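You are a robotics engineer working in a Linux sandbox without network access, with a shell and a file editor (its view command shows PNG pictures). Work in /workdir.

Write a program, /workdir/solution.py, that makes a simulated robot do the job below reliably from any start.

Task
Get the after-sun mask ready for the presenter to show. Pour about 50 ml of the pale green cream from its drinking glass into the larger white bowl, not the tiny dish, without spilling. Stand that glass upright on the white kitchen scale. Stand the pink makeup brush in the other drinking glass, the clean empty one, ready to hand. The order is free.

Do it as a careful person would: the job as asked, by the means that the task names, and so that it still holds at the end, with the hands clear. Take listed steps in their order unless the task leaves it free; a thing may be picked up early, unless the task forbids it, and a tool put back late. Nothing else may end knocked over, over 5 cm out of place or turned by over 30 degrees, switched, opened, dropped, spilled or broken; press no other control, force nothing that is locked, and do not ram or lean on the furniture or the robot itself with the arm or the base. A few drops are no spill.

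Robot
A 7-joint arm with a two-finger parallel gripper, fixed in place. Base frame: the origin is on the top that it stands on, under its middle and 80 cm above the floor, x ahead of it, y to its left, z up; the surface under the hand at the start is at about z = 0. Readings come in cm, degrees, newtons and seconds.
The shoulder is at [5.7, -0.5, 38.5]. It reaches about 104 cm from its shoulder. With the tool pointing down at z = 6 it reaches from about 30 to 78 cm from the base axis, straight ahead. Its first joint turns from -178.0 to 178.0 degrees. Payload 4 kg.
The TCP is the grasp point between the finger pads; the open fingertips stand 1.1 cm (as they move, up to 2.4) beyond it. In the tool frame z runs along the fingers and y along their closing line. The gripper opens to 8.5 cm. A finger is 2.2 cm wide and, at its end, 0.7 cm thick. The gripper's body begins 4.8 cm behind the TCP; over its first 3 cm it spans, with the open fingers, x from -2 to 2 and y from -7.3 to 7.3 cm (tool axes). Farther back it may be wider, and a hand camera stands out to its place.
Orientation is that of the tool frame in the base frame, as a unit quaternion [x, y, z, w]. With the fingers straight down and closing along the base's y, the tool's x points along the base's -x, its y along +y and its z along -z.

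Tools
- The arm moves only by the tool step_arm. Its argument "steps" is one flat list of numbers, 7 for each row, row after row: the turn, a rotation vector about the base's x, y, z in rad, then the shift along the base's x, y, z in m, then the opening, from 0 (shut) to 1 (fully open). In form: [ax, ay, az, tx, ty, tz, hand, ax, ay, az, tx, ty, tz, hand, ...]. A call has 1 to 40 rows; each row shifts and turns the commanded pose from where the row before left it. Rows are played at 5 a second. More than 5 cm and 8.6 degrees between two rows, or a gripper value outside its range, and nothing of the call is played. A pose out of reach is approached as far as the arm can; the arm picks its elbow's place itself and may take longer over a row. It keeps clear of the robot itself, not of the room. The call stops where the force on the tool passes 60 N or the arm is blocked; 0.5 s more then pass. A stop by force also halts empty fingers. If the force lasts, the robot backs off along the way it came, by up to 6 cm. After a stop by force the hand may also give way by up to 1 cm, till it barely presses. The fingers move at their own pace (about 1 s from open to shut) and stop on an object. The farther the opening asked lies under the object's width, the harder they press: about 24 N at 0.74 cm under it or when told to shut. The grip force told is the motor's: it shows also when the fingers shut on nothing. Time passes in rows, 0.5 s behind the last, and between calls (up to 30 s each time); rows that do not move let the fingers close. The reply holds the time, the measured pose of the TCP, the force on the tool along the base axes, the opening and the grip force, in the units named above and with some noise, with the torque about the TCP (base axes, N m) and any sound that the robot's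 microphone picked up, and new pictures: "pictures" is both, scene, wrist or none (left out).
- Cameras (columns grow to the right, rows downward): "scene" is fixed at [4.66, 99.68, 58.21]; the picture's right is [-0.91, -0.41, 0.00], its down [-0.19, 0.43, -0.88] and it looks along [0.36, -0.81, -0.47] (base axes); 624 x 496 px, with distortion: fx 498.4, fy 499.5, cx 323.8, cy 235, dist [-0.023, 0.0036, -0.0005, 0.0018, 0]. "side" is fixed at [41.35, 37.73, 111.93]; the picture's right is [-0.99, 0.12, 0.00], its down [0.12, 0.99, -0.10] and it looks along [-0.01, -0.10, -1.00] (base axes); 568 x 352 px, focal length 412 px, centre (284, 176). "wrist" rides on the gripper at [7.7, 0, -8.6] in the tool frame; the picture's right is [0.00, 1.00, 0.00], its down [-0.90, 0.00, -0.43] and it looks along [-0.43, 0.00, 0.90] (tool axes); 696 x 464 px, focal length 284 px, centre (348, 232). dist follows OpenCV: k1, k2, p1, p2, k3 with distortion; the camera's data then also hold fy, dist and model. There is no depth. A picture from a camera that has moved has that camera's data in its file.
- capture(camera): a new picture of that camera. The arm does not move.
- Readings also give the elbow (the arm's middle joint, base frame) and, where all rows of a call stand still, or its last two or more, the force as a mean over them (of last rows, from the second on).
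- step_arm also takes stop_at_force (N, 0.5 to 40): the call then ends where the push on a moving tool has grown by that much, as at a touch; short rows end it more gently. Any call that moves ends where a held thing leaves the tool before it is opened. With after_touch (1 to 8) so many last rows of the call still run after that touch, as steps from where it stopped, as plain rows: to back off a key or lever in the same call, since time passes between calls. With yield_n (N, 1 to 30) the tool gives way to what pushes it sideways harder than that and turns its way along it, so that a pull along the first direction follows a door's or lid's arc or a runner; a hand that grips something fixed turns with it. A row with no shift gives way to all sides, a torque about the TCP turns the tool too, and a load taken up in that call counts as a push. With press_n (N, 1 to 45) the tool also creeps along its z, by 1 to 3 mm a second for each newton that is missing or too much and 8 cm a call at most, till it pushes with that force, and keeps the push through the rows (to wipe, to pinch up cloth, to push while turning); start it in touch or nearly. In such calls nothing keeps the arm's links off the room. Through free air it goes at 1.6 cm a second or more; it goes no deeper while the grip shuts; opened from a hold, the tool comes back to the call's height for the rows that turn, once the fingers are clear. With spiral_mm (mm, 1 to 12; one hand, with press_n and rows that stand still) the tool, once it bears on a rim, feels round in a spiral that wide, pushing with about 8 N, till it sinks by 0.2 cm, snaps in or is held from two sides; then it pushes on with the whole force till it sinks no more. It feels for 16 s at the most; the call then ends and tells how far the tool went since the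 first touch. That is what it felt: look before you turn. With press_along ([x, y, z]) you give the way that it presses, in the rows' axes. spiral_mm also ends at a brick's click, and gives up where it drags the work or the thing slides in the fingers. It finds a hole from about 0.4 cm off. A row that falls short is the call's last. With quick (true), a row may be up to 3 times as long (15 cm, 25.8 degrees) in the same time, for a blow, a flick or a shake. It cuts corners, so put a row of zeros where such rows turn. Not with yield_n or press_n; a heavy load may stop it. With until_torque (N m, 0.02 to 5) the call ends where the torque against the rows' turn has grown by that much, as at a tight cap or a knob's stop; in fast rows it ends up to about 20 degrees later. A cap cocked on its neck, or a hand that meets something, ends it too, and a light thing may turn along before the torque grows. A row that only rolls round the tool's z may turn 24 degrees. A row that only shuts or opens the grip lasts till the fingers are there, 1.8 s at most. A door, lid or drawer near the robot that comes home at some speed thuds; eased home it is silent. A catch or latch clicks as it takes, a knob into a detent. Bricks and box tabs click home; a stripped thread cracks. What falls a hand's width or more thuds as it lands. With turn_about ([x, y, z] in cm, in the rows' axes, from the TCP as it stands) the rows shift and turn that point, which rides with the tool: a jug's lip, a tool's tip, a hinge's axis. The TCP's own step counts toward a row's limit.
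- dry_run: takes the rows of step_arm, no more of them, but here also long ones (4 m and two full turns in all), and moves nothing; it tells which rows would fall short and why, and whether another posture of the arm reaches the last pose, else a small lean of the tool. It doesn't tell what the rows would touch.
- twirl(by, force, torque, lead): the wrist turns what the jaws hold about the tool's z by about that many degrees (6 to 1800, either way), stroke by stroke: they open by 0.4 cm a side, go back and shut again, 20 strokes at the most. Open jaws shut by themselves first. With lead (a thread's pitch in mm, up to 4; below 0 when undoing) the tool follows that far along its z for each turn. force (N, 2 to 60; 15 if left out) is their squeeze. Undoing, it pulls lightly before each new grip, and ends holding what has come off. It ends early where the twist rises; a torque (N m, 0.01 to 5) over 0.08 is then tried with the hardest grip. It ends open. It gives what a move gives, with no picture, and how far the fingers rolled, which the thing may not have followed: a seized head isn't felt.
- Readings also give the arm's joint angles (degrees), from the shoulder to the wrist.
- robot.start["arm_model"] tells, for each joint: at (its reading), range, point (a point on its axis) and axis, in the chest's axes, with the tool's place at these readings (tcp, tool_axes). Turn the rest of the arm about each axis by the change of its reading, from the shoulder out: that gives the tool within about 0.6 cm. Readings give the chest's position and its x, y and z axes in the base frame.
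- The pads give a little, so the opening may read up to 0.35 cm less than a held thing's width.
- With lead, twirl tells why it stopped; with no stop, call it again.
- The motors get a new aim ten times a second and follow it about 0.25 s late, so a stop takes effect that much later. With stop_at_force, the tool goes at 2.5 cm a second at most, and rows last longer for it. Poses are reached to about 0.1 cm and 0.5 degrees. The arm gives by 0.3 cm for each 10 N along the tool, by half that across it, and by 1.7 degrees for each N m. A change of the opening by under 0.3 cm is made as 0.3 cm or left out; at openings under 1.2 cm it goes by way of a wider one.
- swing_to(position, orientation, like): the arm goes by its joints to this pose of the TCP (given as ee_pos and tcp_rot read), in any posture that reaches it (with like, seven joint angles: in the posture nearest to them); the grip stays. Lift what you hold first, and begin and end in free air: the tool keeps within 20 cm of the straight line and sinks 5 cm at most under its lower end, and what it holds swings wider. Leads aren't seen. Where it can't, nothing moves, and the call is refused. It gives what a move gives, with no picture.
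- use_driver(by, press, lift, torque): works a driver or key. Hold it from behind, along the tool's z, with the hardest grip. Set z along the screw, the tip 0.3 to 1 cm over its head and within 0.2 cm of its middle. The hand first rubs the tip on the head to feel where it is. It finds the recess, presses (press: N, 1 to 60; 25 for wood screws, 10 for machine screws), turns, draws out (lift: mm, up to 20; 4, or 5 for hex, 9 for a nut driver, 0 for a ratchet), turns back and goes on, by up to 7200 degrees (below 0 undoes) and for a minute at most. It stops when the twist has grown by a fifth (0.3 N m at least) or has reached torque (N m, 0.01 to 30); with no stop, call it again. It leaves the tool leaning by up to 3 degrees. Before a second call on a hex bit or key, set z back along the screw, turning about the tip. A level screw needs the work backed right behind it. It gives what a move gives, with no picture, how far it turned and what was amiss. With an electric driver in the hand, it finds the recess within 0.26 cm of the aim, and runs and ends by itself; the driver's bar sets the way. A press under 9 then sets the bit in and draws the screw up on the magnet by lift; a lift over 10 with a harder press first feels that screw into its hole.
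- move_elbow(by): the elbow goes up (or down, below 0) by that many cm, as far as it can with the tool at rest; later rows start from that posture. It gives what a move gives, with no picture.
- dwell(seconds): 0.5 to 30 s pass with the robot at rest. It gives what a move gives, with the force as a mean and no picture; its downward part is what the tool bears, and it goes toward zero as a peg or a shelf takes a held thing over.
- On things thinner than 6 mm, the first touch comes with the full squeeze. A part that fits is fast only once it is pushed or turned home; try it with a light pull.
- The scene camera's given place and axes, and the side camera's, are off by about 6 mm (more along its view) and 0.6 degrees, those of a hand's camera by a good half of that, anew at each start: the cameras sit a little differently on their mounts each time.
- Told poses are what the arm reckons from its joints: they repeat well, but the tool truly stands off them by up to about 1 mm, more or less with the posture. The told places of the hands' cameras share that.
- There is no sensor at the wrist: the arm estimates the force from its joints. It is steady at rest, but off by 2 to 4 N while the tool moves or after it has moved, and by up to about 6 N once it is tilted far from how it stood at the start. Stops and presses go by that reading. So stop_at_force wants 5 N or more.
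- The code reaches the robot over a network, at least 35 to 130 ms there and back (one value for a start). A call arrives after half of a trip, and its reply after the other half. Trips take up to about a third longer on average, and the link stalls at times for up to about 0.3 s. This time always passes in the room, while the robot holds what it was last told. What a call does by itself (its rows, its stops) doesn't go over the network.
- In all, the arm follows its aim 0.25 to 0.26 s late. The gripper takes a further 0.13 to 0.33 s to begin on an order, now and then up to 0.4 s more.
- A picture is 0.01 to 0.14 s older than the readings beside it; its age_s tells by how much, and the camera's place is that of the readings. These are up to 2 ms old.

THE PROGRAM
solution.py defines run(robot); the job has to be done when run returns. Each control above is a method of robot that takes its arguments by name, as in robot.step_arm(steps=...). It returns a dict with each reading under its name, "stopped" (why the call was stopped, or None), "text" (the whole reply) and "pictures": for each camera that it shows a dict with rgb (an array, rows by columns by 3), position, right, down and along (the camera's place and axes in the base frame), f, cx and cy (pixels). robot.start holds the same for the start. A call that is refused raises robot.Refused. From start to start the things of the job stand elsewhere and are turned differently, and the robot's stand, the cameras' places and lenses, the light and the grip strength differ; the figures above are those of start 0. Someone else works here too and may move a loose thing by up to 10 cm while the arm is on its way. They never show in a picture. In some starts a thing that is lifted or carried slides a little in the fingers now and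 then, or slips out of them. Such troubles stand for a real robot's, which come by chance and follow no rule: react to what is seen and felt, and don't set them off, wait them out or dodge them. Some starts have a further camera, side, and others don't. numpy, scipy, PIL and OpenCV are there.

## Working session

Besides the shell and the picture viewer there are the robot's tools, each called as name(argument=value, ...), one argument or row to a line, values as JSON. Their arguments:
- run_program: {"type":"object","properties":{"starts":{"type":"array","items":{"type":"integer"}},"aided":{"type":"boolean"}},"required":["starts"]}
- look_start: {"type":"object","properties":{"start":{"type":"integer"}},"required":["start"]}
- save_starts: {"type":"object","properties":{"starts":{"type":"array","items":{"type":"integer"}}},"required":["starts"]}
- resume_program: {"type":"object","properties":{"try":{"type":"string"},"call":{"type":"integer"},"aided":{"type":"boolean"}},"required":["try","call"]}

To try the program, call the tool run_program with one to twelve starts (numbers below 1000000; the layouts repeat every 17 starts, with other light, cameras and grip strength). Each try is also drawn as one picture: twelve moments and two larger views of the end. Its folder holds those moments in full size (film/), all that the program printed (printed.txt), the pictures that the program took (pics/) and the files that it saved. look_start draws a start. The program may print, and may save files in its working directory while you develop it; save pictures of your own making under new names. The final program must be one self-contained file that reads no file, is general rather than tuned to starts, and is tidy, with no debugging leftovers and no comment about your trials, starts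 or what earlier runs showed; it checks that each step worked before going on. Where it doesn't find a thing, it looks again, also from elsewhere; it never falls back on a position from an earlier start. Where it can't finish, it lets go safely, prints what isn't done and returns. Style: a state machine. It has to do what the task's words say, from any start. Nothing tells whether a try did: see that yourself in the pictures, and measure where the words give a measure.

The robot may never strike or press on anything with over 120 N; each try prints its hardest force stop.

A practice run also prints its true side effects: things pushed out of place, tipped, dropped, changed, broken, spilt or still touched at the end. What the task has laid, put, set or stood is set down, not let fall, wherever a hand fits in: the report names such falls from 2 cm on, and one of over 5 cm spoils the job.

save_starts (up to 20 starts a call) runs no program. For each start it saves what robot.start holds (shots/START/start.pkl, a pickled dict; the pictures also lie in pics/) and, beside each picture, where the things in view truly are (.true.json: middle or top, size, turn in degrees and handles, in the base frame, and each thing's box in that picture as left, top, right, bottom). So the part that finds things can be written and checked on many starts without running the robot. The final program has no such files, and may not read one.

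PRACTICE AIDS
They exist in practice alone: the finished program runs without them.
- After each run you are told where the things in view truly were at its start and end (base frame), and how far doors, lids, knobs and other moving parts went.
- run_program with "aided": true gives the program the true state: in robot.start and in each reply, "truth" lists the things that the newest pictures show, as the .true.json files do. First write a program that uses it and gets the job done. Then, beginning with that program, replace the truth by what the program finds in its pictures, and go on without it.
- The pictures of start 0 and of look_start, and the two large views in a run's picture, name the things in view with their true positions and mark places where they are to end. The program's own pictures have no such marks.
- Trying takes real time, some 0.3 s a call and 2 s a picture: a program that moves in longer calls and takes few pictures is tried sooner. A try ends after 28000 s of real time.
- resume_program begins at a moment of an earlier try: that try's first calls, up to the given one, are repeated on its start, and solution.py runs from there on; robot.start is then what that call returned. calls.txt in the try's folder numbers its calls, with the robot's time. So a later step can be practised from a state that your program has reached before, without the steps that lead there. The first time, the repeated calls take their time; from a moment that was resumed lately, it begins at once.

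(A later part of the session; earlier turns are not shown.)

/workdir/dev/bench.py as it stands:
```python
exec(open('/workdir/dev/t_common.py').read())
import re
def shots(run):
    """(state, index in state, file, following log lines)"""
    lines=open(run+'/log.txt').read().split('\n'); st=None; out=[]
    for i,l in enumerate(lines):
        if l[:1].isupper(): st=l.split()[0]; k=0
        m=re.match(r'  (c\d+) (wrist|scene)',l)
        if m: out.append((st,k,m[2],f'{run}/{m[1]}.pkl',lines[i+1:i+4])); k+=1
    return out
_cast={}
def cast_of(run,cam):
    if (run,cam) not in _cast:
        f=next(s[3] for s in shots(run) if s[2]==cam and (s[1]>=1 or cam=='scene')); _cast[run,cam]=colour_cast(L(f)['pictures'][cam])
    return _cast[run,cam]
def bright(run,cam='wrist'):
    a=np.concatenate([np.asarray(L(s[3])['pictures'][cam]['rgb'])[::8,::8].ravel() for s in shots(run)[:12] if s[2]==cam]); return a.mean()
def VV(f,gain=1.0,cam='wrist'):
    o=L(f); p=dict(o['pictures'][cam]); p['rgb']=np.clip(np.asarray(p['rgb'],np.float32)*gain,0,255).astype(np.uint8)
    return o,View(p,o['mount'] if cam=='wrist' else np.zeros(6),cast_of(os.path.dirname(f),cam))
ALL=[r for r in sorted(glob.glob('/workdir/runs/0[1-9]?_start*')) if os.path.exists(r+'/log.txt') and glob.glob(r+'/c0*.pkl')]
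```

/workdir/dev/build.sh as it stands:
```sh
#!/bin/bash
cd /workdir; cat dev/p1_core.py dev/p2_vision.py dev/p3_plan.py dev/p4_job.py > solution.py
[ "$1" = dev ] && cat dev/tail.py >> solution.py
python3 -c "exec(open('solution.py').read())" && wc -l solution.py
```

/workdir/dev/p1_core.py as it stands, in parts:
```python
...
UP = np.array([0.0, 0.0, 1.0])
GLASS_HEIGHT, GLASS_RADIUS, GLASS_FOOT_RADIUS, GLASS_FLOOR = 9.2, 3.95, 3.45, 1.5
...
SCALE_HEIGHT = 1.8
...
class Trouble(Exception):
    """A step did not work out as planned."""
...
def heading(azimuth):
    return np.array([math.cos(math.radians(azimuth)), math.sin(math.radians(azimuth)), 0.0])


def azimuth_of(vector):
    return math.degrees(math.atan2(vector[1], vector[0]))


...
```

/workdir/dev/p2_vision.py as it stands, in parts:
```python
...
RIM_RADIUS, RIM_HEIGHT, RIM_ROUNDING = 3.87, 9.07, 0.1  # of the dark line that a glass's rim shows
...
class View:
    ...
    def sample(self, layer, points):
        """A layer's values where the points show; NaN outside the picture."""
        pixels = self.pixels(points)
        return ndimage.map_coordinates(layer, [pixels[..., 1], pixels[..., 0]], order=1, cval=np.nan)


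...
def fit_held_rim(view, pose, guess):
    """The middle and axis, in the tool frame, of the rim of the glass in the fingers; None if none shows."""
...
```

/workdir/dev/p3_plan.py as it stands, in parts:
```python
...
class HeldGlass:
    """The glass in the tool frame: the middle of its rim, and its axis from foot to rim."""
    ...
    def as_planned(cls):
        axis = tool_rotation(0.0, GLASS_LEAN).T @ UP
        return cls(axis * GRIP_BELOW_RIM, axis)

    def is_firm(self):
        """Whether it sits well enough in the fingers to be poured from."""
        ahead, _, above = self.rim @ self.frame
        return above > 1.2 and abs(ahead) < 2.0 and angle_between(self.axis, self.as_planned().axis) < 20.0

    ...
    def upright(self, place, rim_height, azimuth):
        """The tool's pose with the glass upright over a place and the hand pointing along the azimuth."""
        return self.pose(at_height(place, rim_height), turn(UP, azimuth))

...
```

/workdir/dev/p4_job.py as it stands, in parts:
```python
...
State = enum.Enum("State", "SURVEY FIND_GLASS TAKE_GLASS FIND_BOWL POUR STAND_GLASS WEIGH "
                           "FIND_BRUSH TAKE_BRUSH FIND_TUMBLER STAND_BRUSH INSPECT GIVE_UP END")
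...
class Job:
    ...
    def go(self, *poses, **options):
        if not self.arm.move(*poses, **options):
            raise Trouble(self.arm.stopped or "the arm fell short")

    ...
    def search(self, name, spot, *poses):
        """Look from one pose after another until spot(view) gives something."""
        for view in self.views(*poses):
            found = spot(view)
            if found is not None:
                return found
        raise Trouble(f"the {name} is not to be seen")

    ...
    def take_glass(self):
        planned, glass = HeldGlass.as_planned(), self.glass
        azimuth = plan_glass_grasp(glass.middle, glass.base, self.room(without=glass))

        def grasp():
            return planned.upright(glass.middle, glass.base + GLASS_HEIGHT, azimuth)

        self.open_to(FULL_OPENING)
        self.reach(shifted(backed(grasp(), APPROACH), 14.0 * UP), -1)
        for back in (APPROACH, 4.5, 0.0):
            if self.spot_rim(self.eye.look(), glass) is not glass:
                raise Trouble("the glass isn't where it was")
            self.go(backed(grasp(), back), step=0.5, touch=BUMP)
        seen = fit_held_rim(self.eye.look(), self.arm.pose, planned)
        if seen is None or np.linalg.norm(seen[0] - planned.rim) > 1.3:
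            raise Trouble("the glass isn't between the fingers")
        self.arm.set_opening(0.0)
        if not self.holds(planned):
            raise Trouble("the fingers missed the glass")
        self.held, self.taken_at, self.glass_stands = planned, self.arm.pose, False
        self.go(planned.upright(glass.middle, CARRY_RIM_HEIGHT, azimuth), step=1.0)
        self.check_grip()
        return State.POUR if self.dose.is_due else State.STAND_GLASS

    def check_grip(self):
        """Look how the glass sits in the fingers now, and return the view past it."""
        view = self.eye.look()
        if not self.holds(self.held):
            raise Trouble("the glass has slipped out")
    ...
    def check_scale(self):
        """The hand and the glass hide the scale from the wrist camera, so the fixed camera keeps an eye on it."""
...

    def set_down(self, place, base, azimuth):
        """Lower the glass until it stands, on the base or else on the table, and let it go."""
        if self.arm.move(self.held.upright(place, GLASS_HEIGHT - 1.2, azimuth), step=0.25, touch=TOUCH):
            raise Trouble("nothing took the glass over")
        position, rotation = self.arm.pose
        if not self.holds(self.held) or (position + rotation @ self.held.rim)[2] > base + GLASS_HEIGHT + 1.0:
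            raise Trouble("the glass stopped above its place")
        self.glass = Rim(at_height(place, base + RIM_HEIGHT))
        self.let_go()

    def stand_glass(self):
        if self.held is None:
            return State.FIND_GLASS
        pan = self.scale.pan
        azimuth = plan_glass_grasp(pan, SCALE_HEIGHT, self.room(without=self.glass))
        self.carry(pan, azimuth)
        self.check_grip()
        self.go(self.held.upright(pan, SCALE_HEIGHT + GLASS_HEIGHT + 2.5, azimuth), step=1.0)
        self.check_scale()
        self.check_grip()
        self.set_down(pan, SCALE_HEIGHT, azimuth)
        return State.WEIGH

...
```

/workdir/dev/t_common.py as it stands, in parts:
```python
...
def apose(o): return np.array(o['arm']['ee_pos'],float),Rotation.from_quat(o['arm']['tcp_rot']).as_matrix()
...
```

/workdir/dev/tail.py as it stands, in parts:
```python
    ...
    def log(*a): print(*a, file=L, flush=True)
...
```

View /workdir/runs/016_start110/film.png

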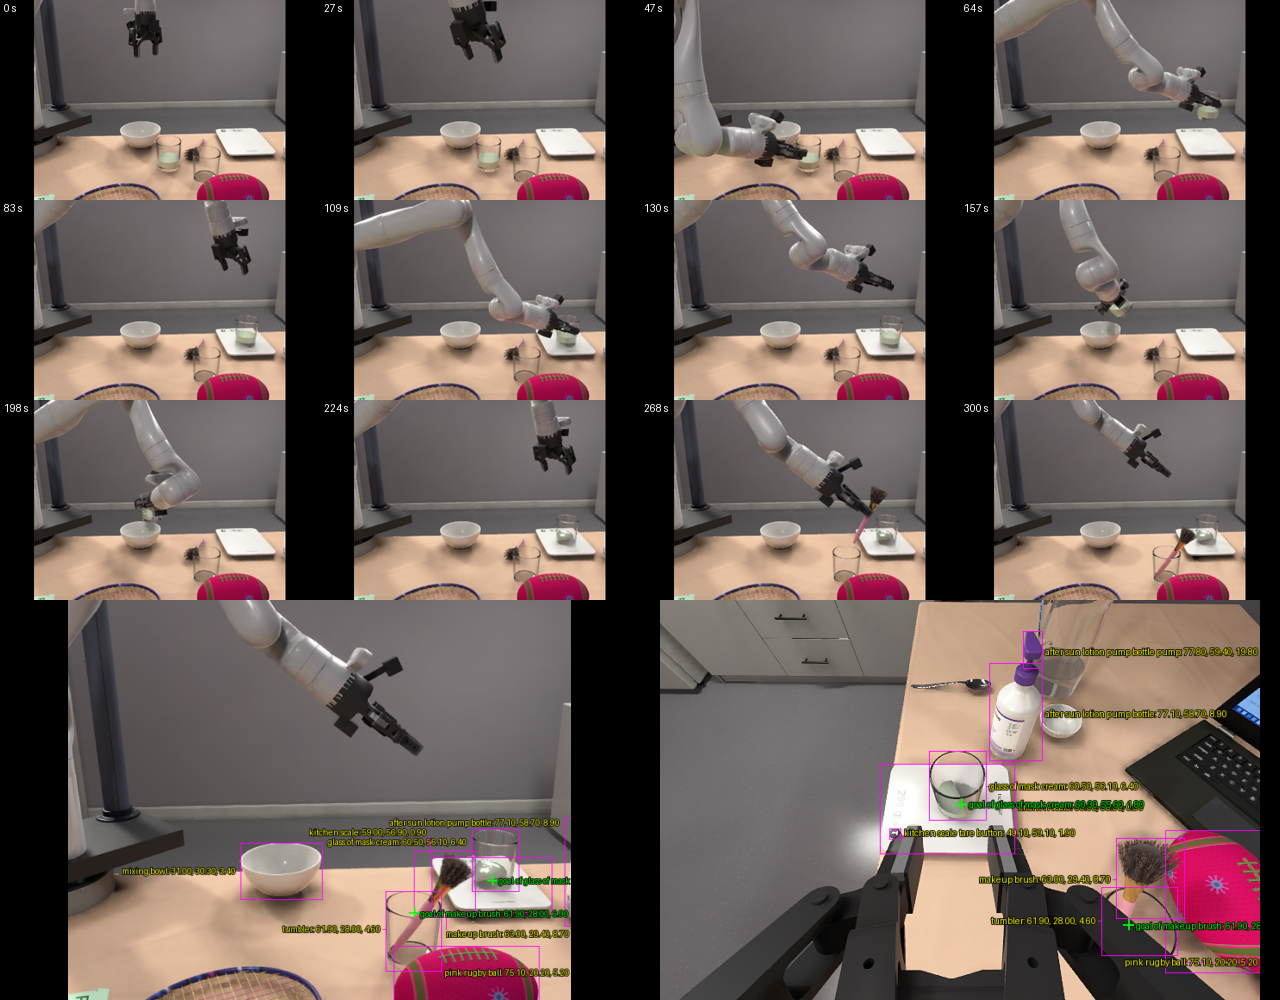

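```bash
cd /workdir; cat > /tmp/t25.py <<'E'
exec(open('/workdir/dev/bench.py').read())
res=[]
for r in ALL:
    txt=open(r+'/log.txt').read(); m=re.search(r'spot_weight (\d\d\d)',txt)
    if not m: continue
    m0=int(m[1]); S=shots(r)
    s=next(s for s in S if s[0]=='TAKE_GLASS' and s[1]==3); o,v=VV(s[3]); p,R=apose(o)
    fit=fit_held_rim(v,(p,R),HeldGlass.as_planned())
    if fit is None: continue
    rim=p+R@fit[0]; az=azimuth_of(R[:,2]); 
    # outline of the cream's surface: fit height and radius to far arc
    best=[]
    for rad in (3.3,3.4,3.5):
        hs=np.arange(2.0,5.5,0.02); out=np.array([heading(az+a) for a in range(-50,51,5)])
        pts=lambda h: rim+(h-RIM_HEIGHT)*UP+rad*out
        sc=[np.nanmean(v.sample(v.magenta,pts(h+0.1))-v.sample(v.magenta,pts(h-0.1))) for h in hs]
        best.append(hs[np.argmax(sc)])
    res.append((m0,*best)); 
res=np.array(sorted(res)); print(res.T)
for k,rad in enumerate((3.3,3.4,3.5)):
    f=optimize.least_squares(lambda x:(x[0]*(res[:,0]-350)+x[1]-res[:,1+k])/0.05,[0.03,3.5],loss='cauchy').x
    print(rad,f,'density',1/(f[0]*math.pi*rad**2))
E
python3 /tmp/t25.py 2>&1 | tail -12
```

```text
[[342.   342.   342.   343.   344.   344.   345.   345.   346.   346.   347.   347.   347.   348.   348.   348.   349.   349.   350.   350.   350.   350.   350.   351.   354.   354.   354.   354.
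  355.   356.   359.   361.   361.   361.   362.   362.   364.   364.  ]
 [  3.34   3.34   3.42   3.4    3.46   3.5    3.44   3.48   3.38   3.58   3.48   3.52   3.66   3.5    3.56   3.58   3.52   3.6    3.56   3.58   3.62   3.62   3.78   3.82   3.7    3.7    3.72   3.78
    3.74   3.74   3.96   3.8    3.92   3.92   3.8    3.94   3.9    4.  ]
 [  3.16   3.16   3.24   3.22   3.28   3.32   3.26   3.3    3.22   3.4    3.3    3.36   3.5    3.32   3.38   3.4    3.36   3.44   3.38   3.42   3.44   3.44   3.6    3.64   3.52   3.52   3.56   3.6
    3.56   3.56   3.78   3.62   3.76   3.76   3.64   3.78   3.74   3.84]
 [  2.96   2.98   3.06   3.06   3.12   3.14   3.08   3.12   3.04   3.22   3.1    3.18   3.32   3.14   3.2    3.2    3.18   3.26   3.22   3.24   3.24   3.26   3.42   3.46   3.34   3.36   3.4    3.42
    3.38   3.38   3.6    3.46   3.58   3.58   3.46   3.6    3.56   3.64]]
3.3 [0.03 3.6 ] density 1.0661658813972308
3.4 [0.03 3.43] density 0.9708079145183496
3.5 [0.03 3.25] density 0.9386890462899952
```

```bash
cd /workdir; for r in 016_start105 015_start502; do grep -E "check_grip|drain|^[A-Z]|TROUBLE" runs/$r/log.txt | cut -c1-110 | sed -n 2,18p; done; grep -E "^[A-Z]|TROUBLE|REFUSED" runs/016_start101/log.txt | cut -c1-130; grep -h REFUSED runs/01[56]*/log.txt | cut -c1-120 | sort | uniq -c
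```

```text
TAKE_GLASS t 28.1 call 7 w 8.51
  check_grip rim [ 2.95  0.   -1.37] tilt 0.4 w 7.69
STAND_GLASS t 60.5 call 20 w 7.69
  check_grip rim [ 2.8   0.21 -0.76] tilt 2.4 w 7.56
  check_grip rim [ 2.8   0.21 -0.76] tilt 0.3 w 7.56
WEIGH t 80.6 call 28 w 8.51
TAKE_GLASS t 92.2 call 32 w 8.51
  check_grip rim [ 0.27  0.18 -0.09] tilt 6.4 w 7.75
POUR t 122.1 call 46 w 7.75
STAND_GLASS t 122.1 call 46 w 7.75
  check_grip rim [ 0.27  0.18 -0.09] tilt 0.2 w 7.75
  check_grip rim [ 0.27  0.18 -0.09] tilt 0.1 w 7.75
WEIGH t 135.6 call 54 w 8.51
TAKE_GLASS t 147.3 call 58 w 8.51
  check_grip rim [ 2.95  0.   -1.37] tilt 0.1 w 7.56
POUR t 176.7 call 72 w 7.56
  check_grip rim [ 2.91  0.19 -0.69] tilt 45.3 w 7.56
TAKE_GLASS t 29.6 call 7 w 8.52
  check_grip rim [ 2.95  0.   -1.37] tilt 0.1 w 7.71
STAND_GLASS t 62.3 call 20 w 7.71
  check_grip rim [ 2.95  0.   -1.37] tilt 0.3 w 7.71
  check_grip rim [ 2.95  0.   -1.37] tilt 0.3 w 7.71
WEIGH t 78.4 call 28 w 8.52
TAKE_GLASS t 88.9 call 32 w 8.52
  check_grip rim [ 0.57  0.12 -0.23] tilt 0.3 w 7.77
POUR t 116.8 call 46 w 7.77
STAND_GLASS t 116.8 call 46 w 7.77
  check_grip rim [ 0.57  0.12 -0.23] tilt 0.2 w 7.77
  check_grip rim [ 0.57  0.12 -0.23] tilt 0.3 w 7.77
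WEIGH t 131.1 call 54 w 8.52
TAKE_GLASS t 141.6 call 58 w 8.52
  check_grip rim [ 2.95  0.   -1.37] tilt 0.1 w 7.59
POUR t 169.9 call 72 w 7.59
  check_grip rim [ 2.95  0.   -1.37] tilt 44.7 w 7.56
SURVEY t 0.0 call 0 w 8.53
TAKE_GLASS t 26.0 call 7 w 8.53
STAND_GLASS t 58.8 call 20 w 7.72
WEIGH t 78.5 call 28 w 8.53
TAKE_GLASS t 94.0 call 32 w 8.53
POUR t 127.0 call 46 w 7.72
STAND_GLASS t 182.5 call 62 w 7.72
WEIGH t 204.1 call 71 w 8.53
FIND_BRUSH t 216.6 call 75 w 8.53
TAKE_BRUSH t 223.6 call 78 w 8.53
  TROUBLE take_brush the brush isn't where it was
FIND_BRUSH t 247.3 call 87 w 3.48
TAKE_BRUSH t 255.6 call 90 w 3.48
STAND_BRUSH t 288.2 call 102 w 1.87
INSPECT t 308.3 call 111 w 3.51
END 316.7 [356, 306] clutter 18
      2   REFUSED swing_to it found no way there; nothing moved
```

```bash
cd /workdir; python3 - <<'E'
from PIL import Image
import glob
rs=sorted(glob.glob('runs/016_start*'))
W=Image.new('RGB',(4*400,3*318))
for i,r in enumerate(rs):
    im=Image.open(sorted(glob.glob(r+'/film/*.png'))[-1]).convert('RGB'); im.thumbnail((400,318)); W.paste(im,(i%4*400,i//4*318))
W.save('/tmp/a.png'); print(rs)
E
```

```text
['runs/016_start100', 'runs/016_start101', 'runs/016_start102', 'runs/016_start103', 'runs/016_start104', 'runs/016_start105', 'runs/016_start106', 'runs/016_start107', 'runs/016_start108', 'runs/016_start109', 'runs/016_start110', 'runs/016_start506']
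```

View /tmp/a.png

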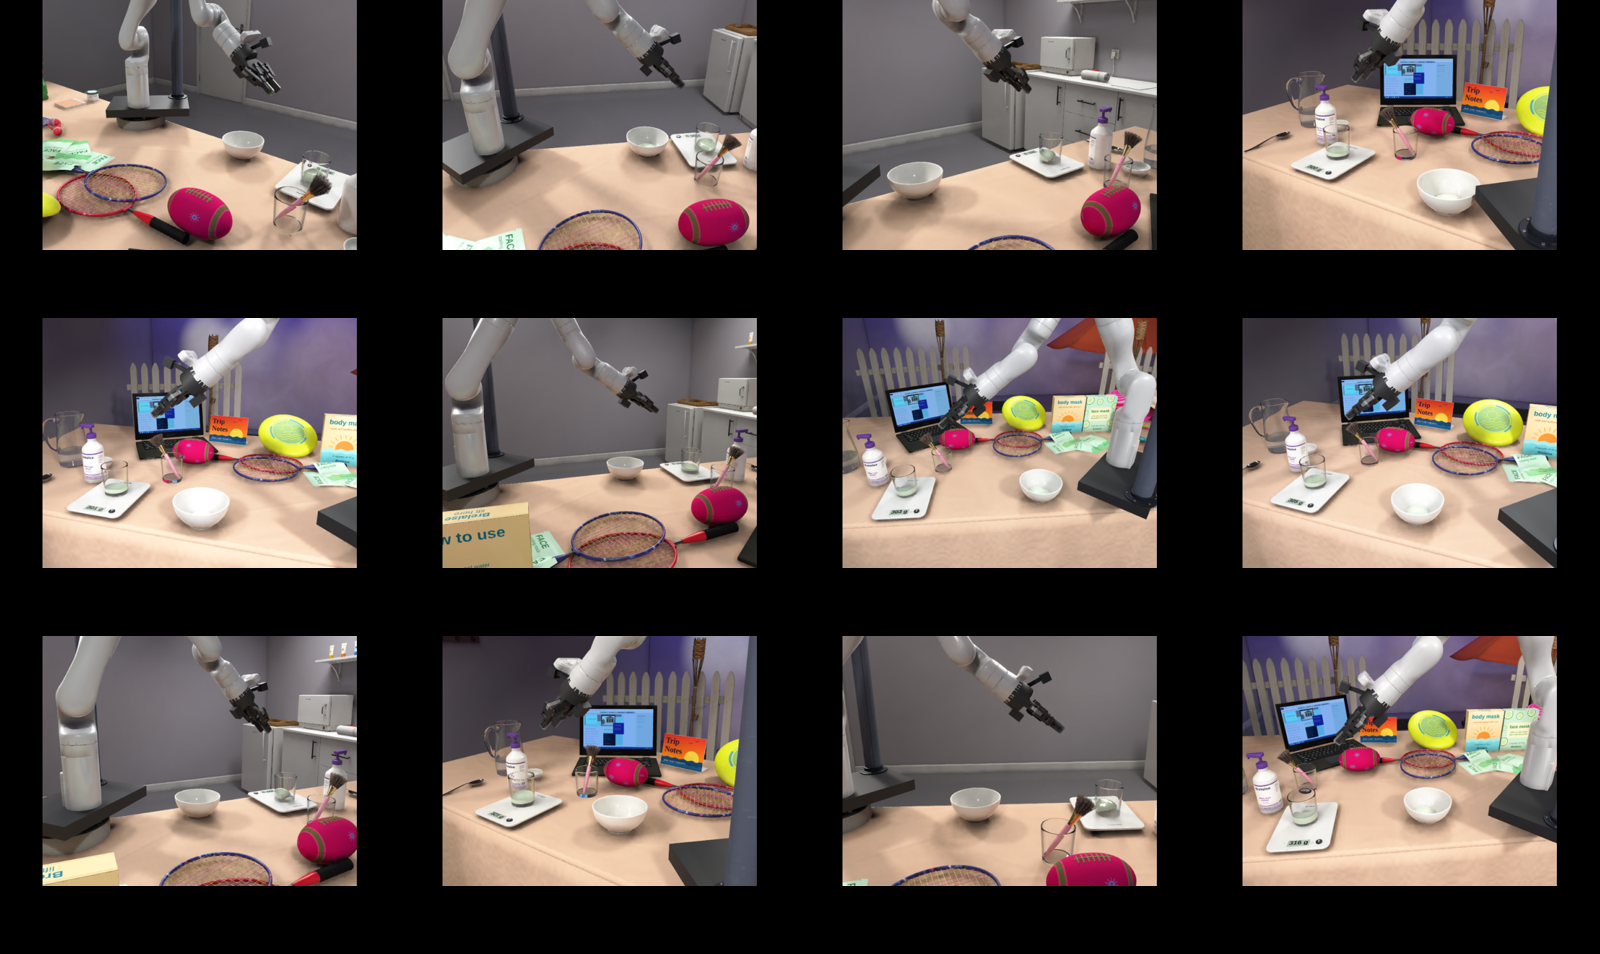

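```bash
cd /workdir; python3 - <<'E'
p='dev/p4_job.py'; s=open(p).read()
s=s.replace("""        self.check_grip()
        return State.POUR if self.dose.is_due else State.STAND_GLASS
""","""        self.check_grip()
        if not self.held.is_firm():
            self.lower(glass.middle, glass.base, azimuth)
            self.set_down(glass.middle, glass.base, azimuth)
            raise Trouble("the glass slid in the fingers")
        return State.POUR if self.dose.is_due else State.STAND_GLASS
""")
s=s.replace("""    def set_down(self, place, base, azimuth):
        \"\"\"Lower the glass until it stands, on the base or else on the table, and let it go.\"\"\"
""","""    def lower(self, place, base, azimuth):
        self.go(self.held.upright(place, base + GLASS_HEIGHT + 2.5, azimuth), step=1.0)

    def set_down(self, place, base, azimuth):
        \"\"\"Ease the glass down until it stands, on the base or else on the table, and let it go.\"\"\"
        self.check_grip()
""")
s=s.replace("""        self.go(self.held.upright(pan, SCALE_HEIGHT + GLASS_HEIGHT + 2.5, azimuth), step=1.0)
        self.check_scale()
        self.check_grip()
""","""        self.lower(pan, SCALE_HEIGHT, azimuth)
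        self.check_scale()
""")
s=s.replace("""            raise Trouble("the glass slid in the fingers")
""","""            print("The glass slid in the fingers and is taken anew.")
            return State.FIND_GLASS
""")
open(p,'w').write(s)
E
sed -n '/def take_glass/,/def check_grip/p' dev/p4_job.py | tail -14
for r in runs/01[2-6]_start*; do awk -v r=$r '/^TAKE_GLASS/{n++; t=1; next} /^[A-Z]/{t=0} t&&/check_grip/{gsub(/\[/," "); if ($3<2) print r, "lift", n, $0}' $r/log.txt; done | cut -c1-120
```

```text
        self.arm.set_opening(0.0)
        if not self.holds(planned):
            raise Trouble("the fingers missed the glass")
        self.held, self.taken_at, self.glass_stands = planned, self.arm.pose, False
        self.go(planned.upright(glass.middle, CARRY_RIM_HEIGHT, azimuth), step=1.0)
        self.check_grip()
        if not self.held.is_firm():
            self.lower(glass.middle, glass.base, azimuth)
            self.set_down(glass.middle, glass.base, azimuth)
            print("The glass slid in the fingers and is taken anew.")
            return State.FIND_GLASS
        return State.POUR if self.dose.is_due else State.STAND_GLASS

    def check_grip(self):
runs/012_start15 lift 2   check_grip rim   0.81  0.07 -0.29] tilt 2.5 w 7.75 true 3 err  -0.03 -0.01 -0.02]
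runs/012_start15 lift 3   check_grip rim   1.31  0.06 -0.37] tilt 7.1 w 7.72 true 8 err   0.06  0.01 -0.1 ]
runs/013_start2 lift 2   check_grip rim   0.69  0.11 -0.18] tilt 2.6 w 7.77 true 2 err   0.09 -0.28  0.17]
runs/013_start6 lift 3   check_grip rim   0.78  0.16 -0.33] tilt 4.6 w 7.75 true 5 err   0.21 -0.2  -0.08]
runs/013_start6 lift 4   check_grip rim   0.81  0.16 -0.33] tilt 4.0 w 7.75 true 7 err   0.18  0.01 -0.33]
runs/015_start502 lift 2   check_grip rim   0.57  0.12 -0.23] tilt 0.3 w 7.77
runs/015_start504 lift 1   check_grip rim   1.25  0.05 -0.64] tilt 0.9 w 7.92
runs/016_start105 lift 2   check_grip rim   0.27  0.18 -0.09] tilt 6.4 w 7.75
```

```bash
cd /workdir; dev/build.sh dev
```

```text
1422 solution.py
```

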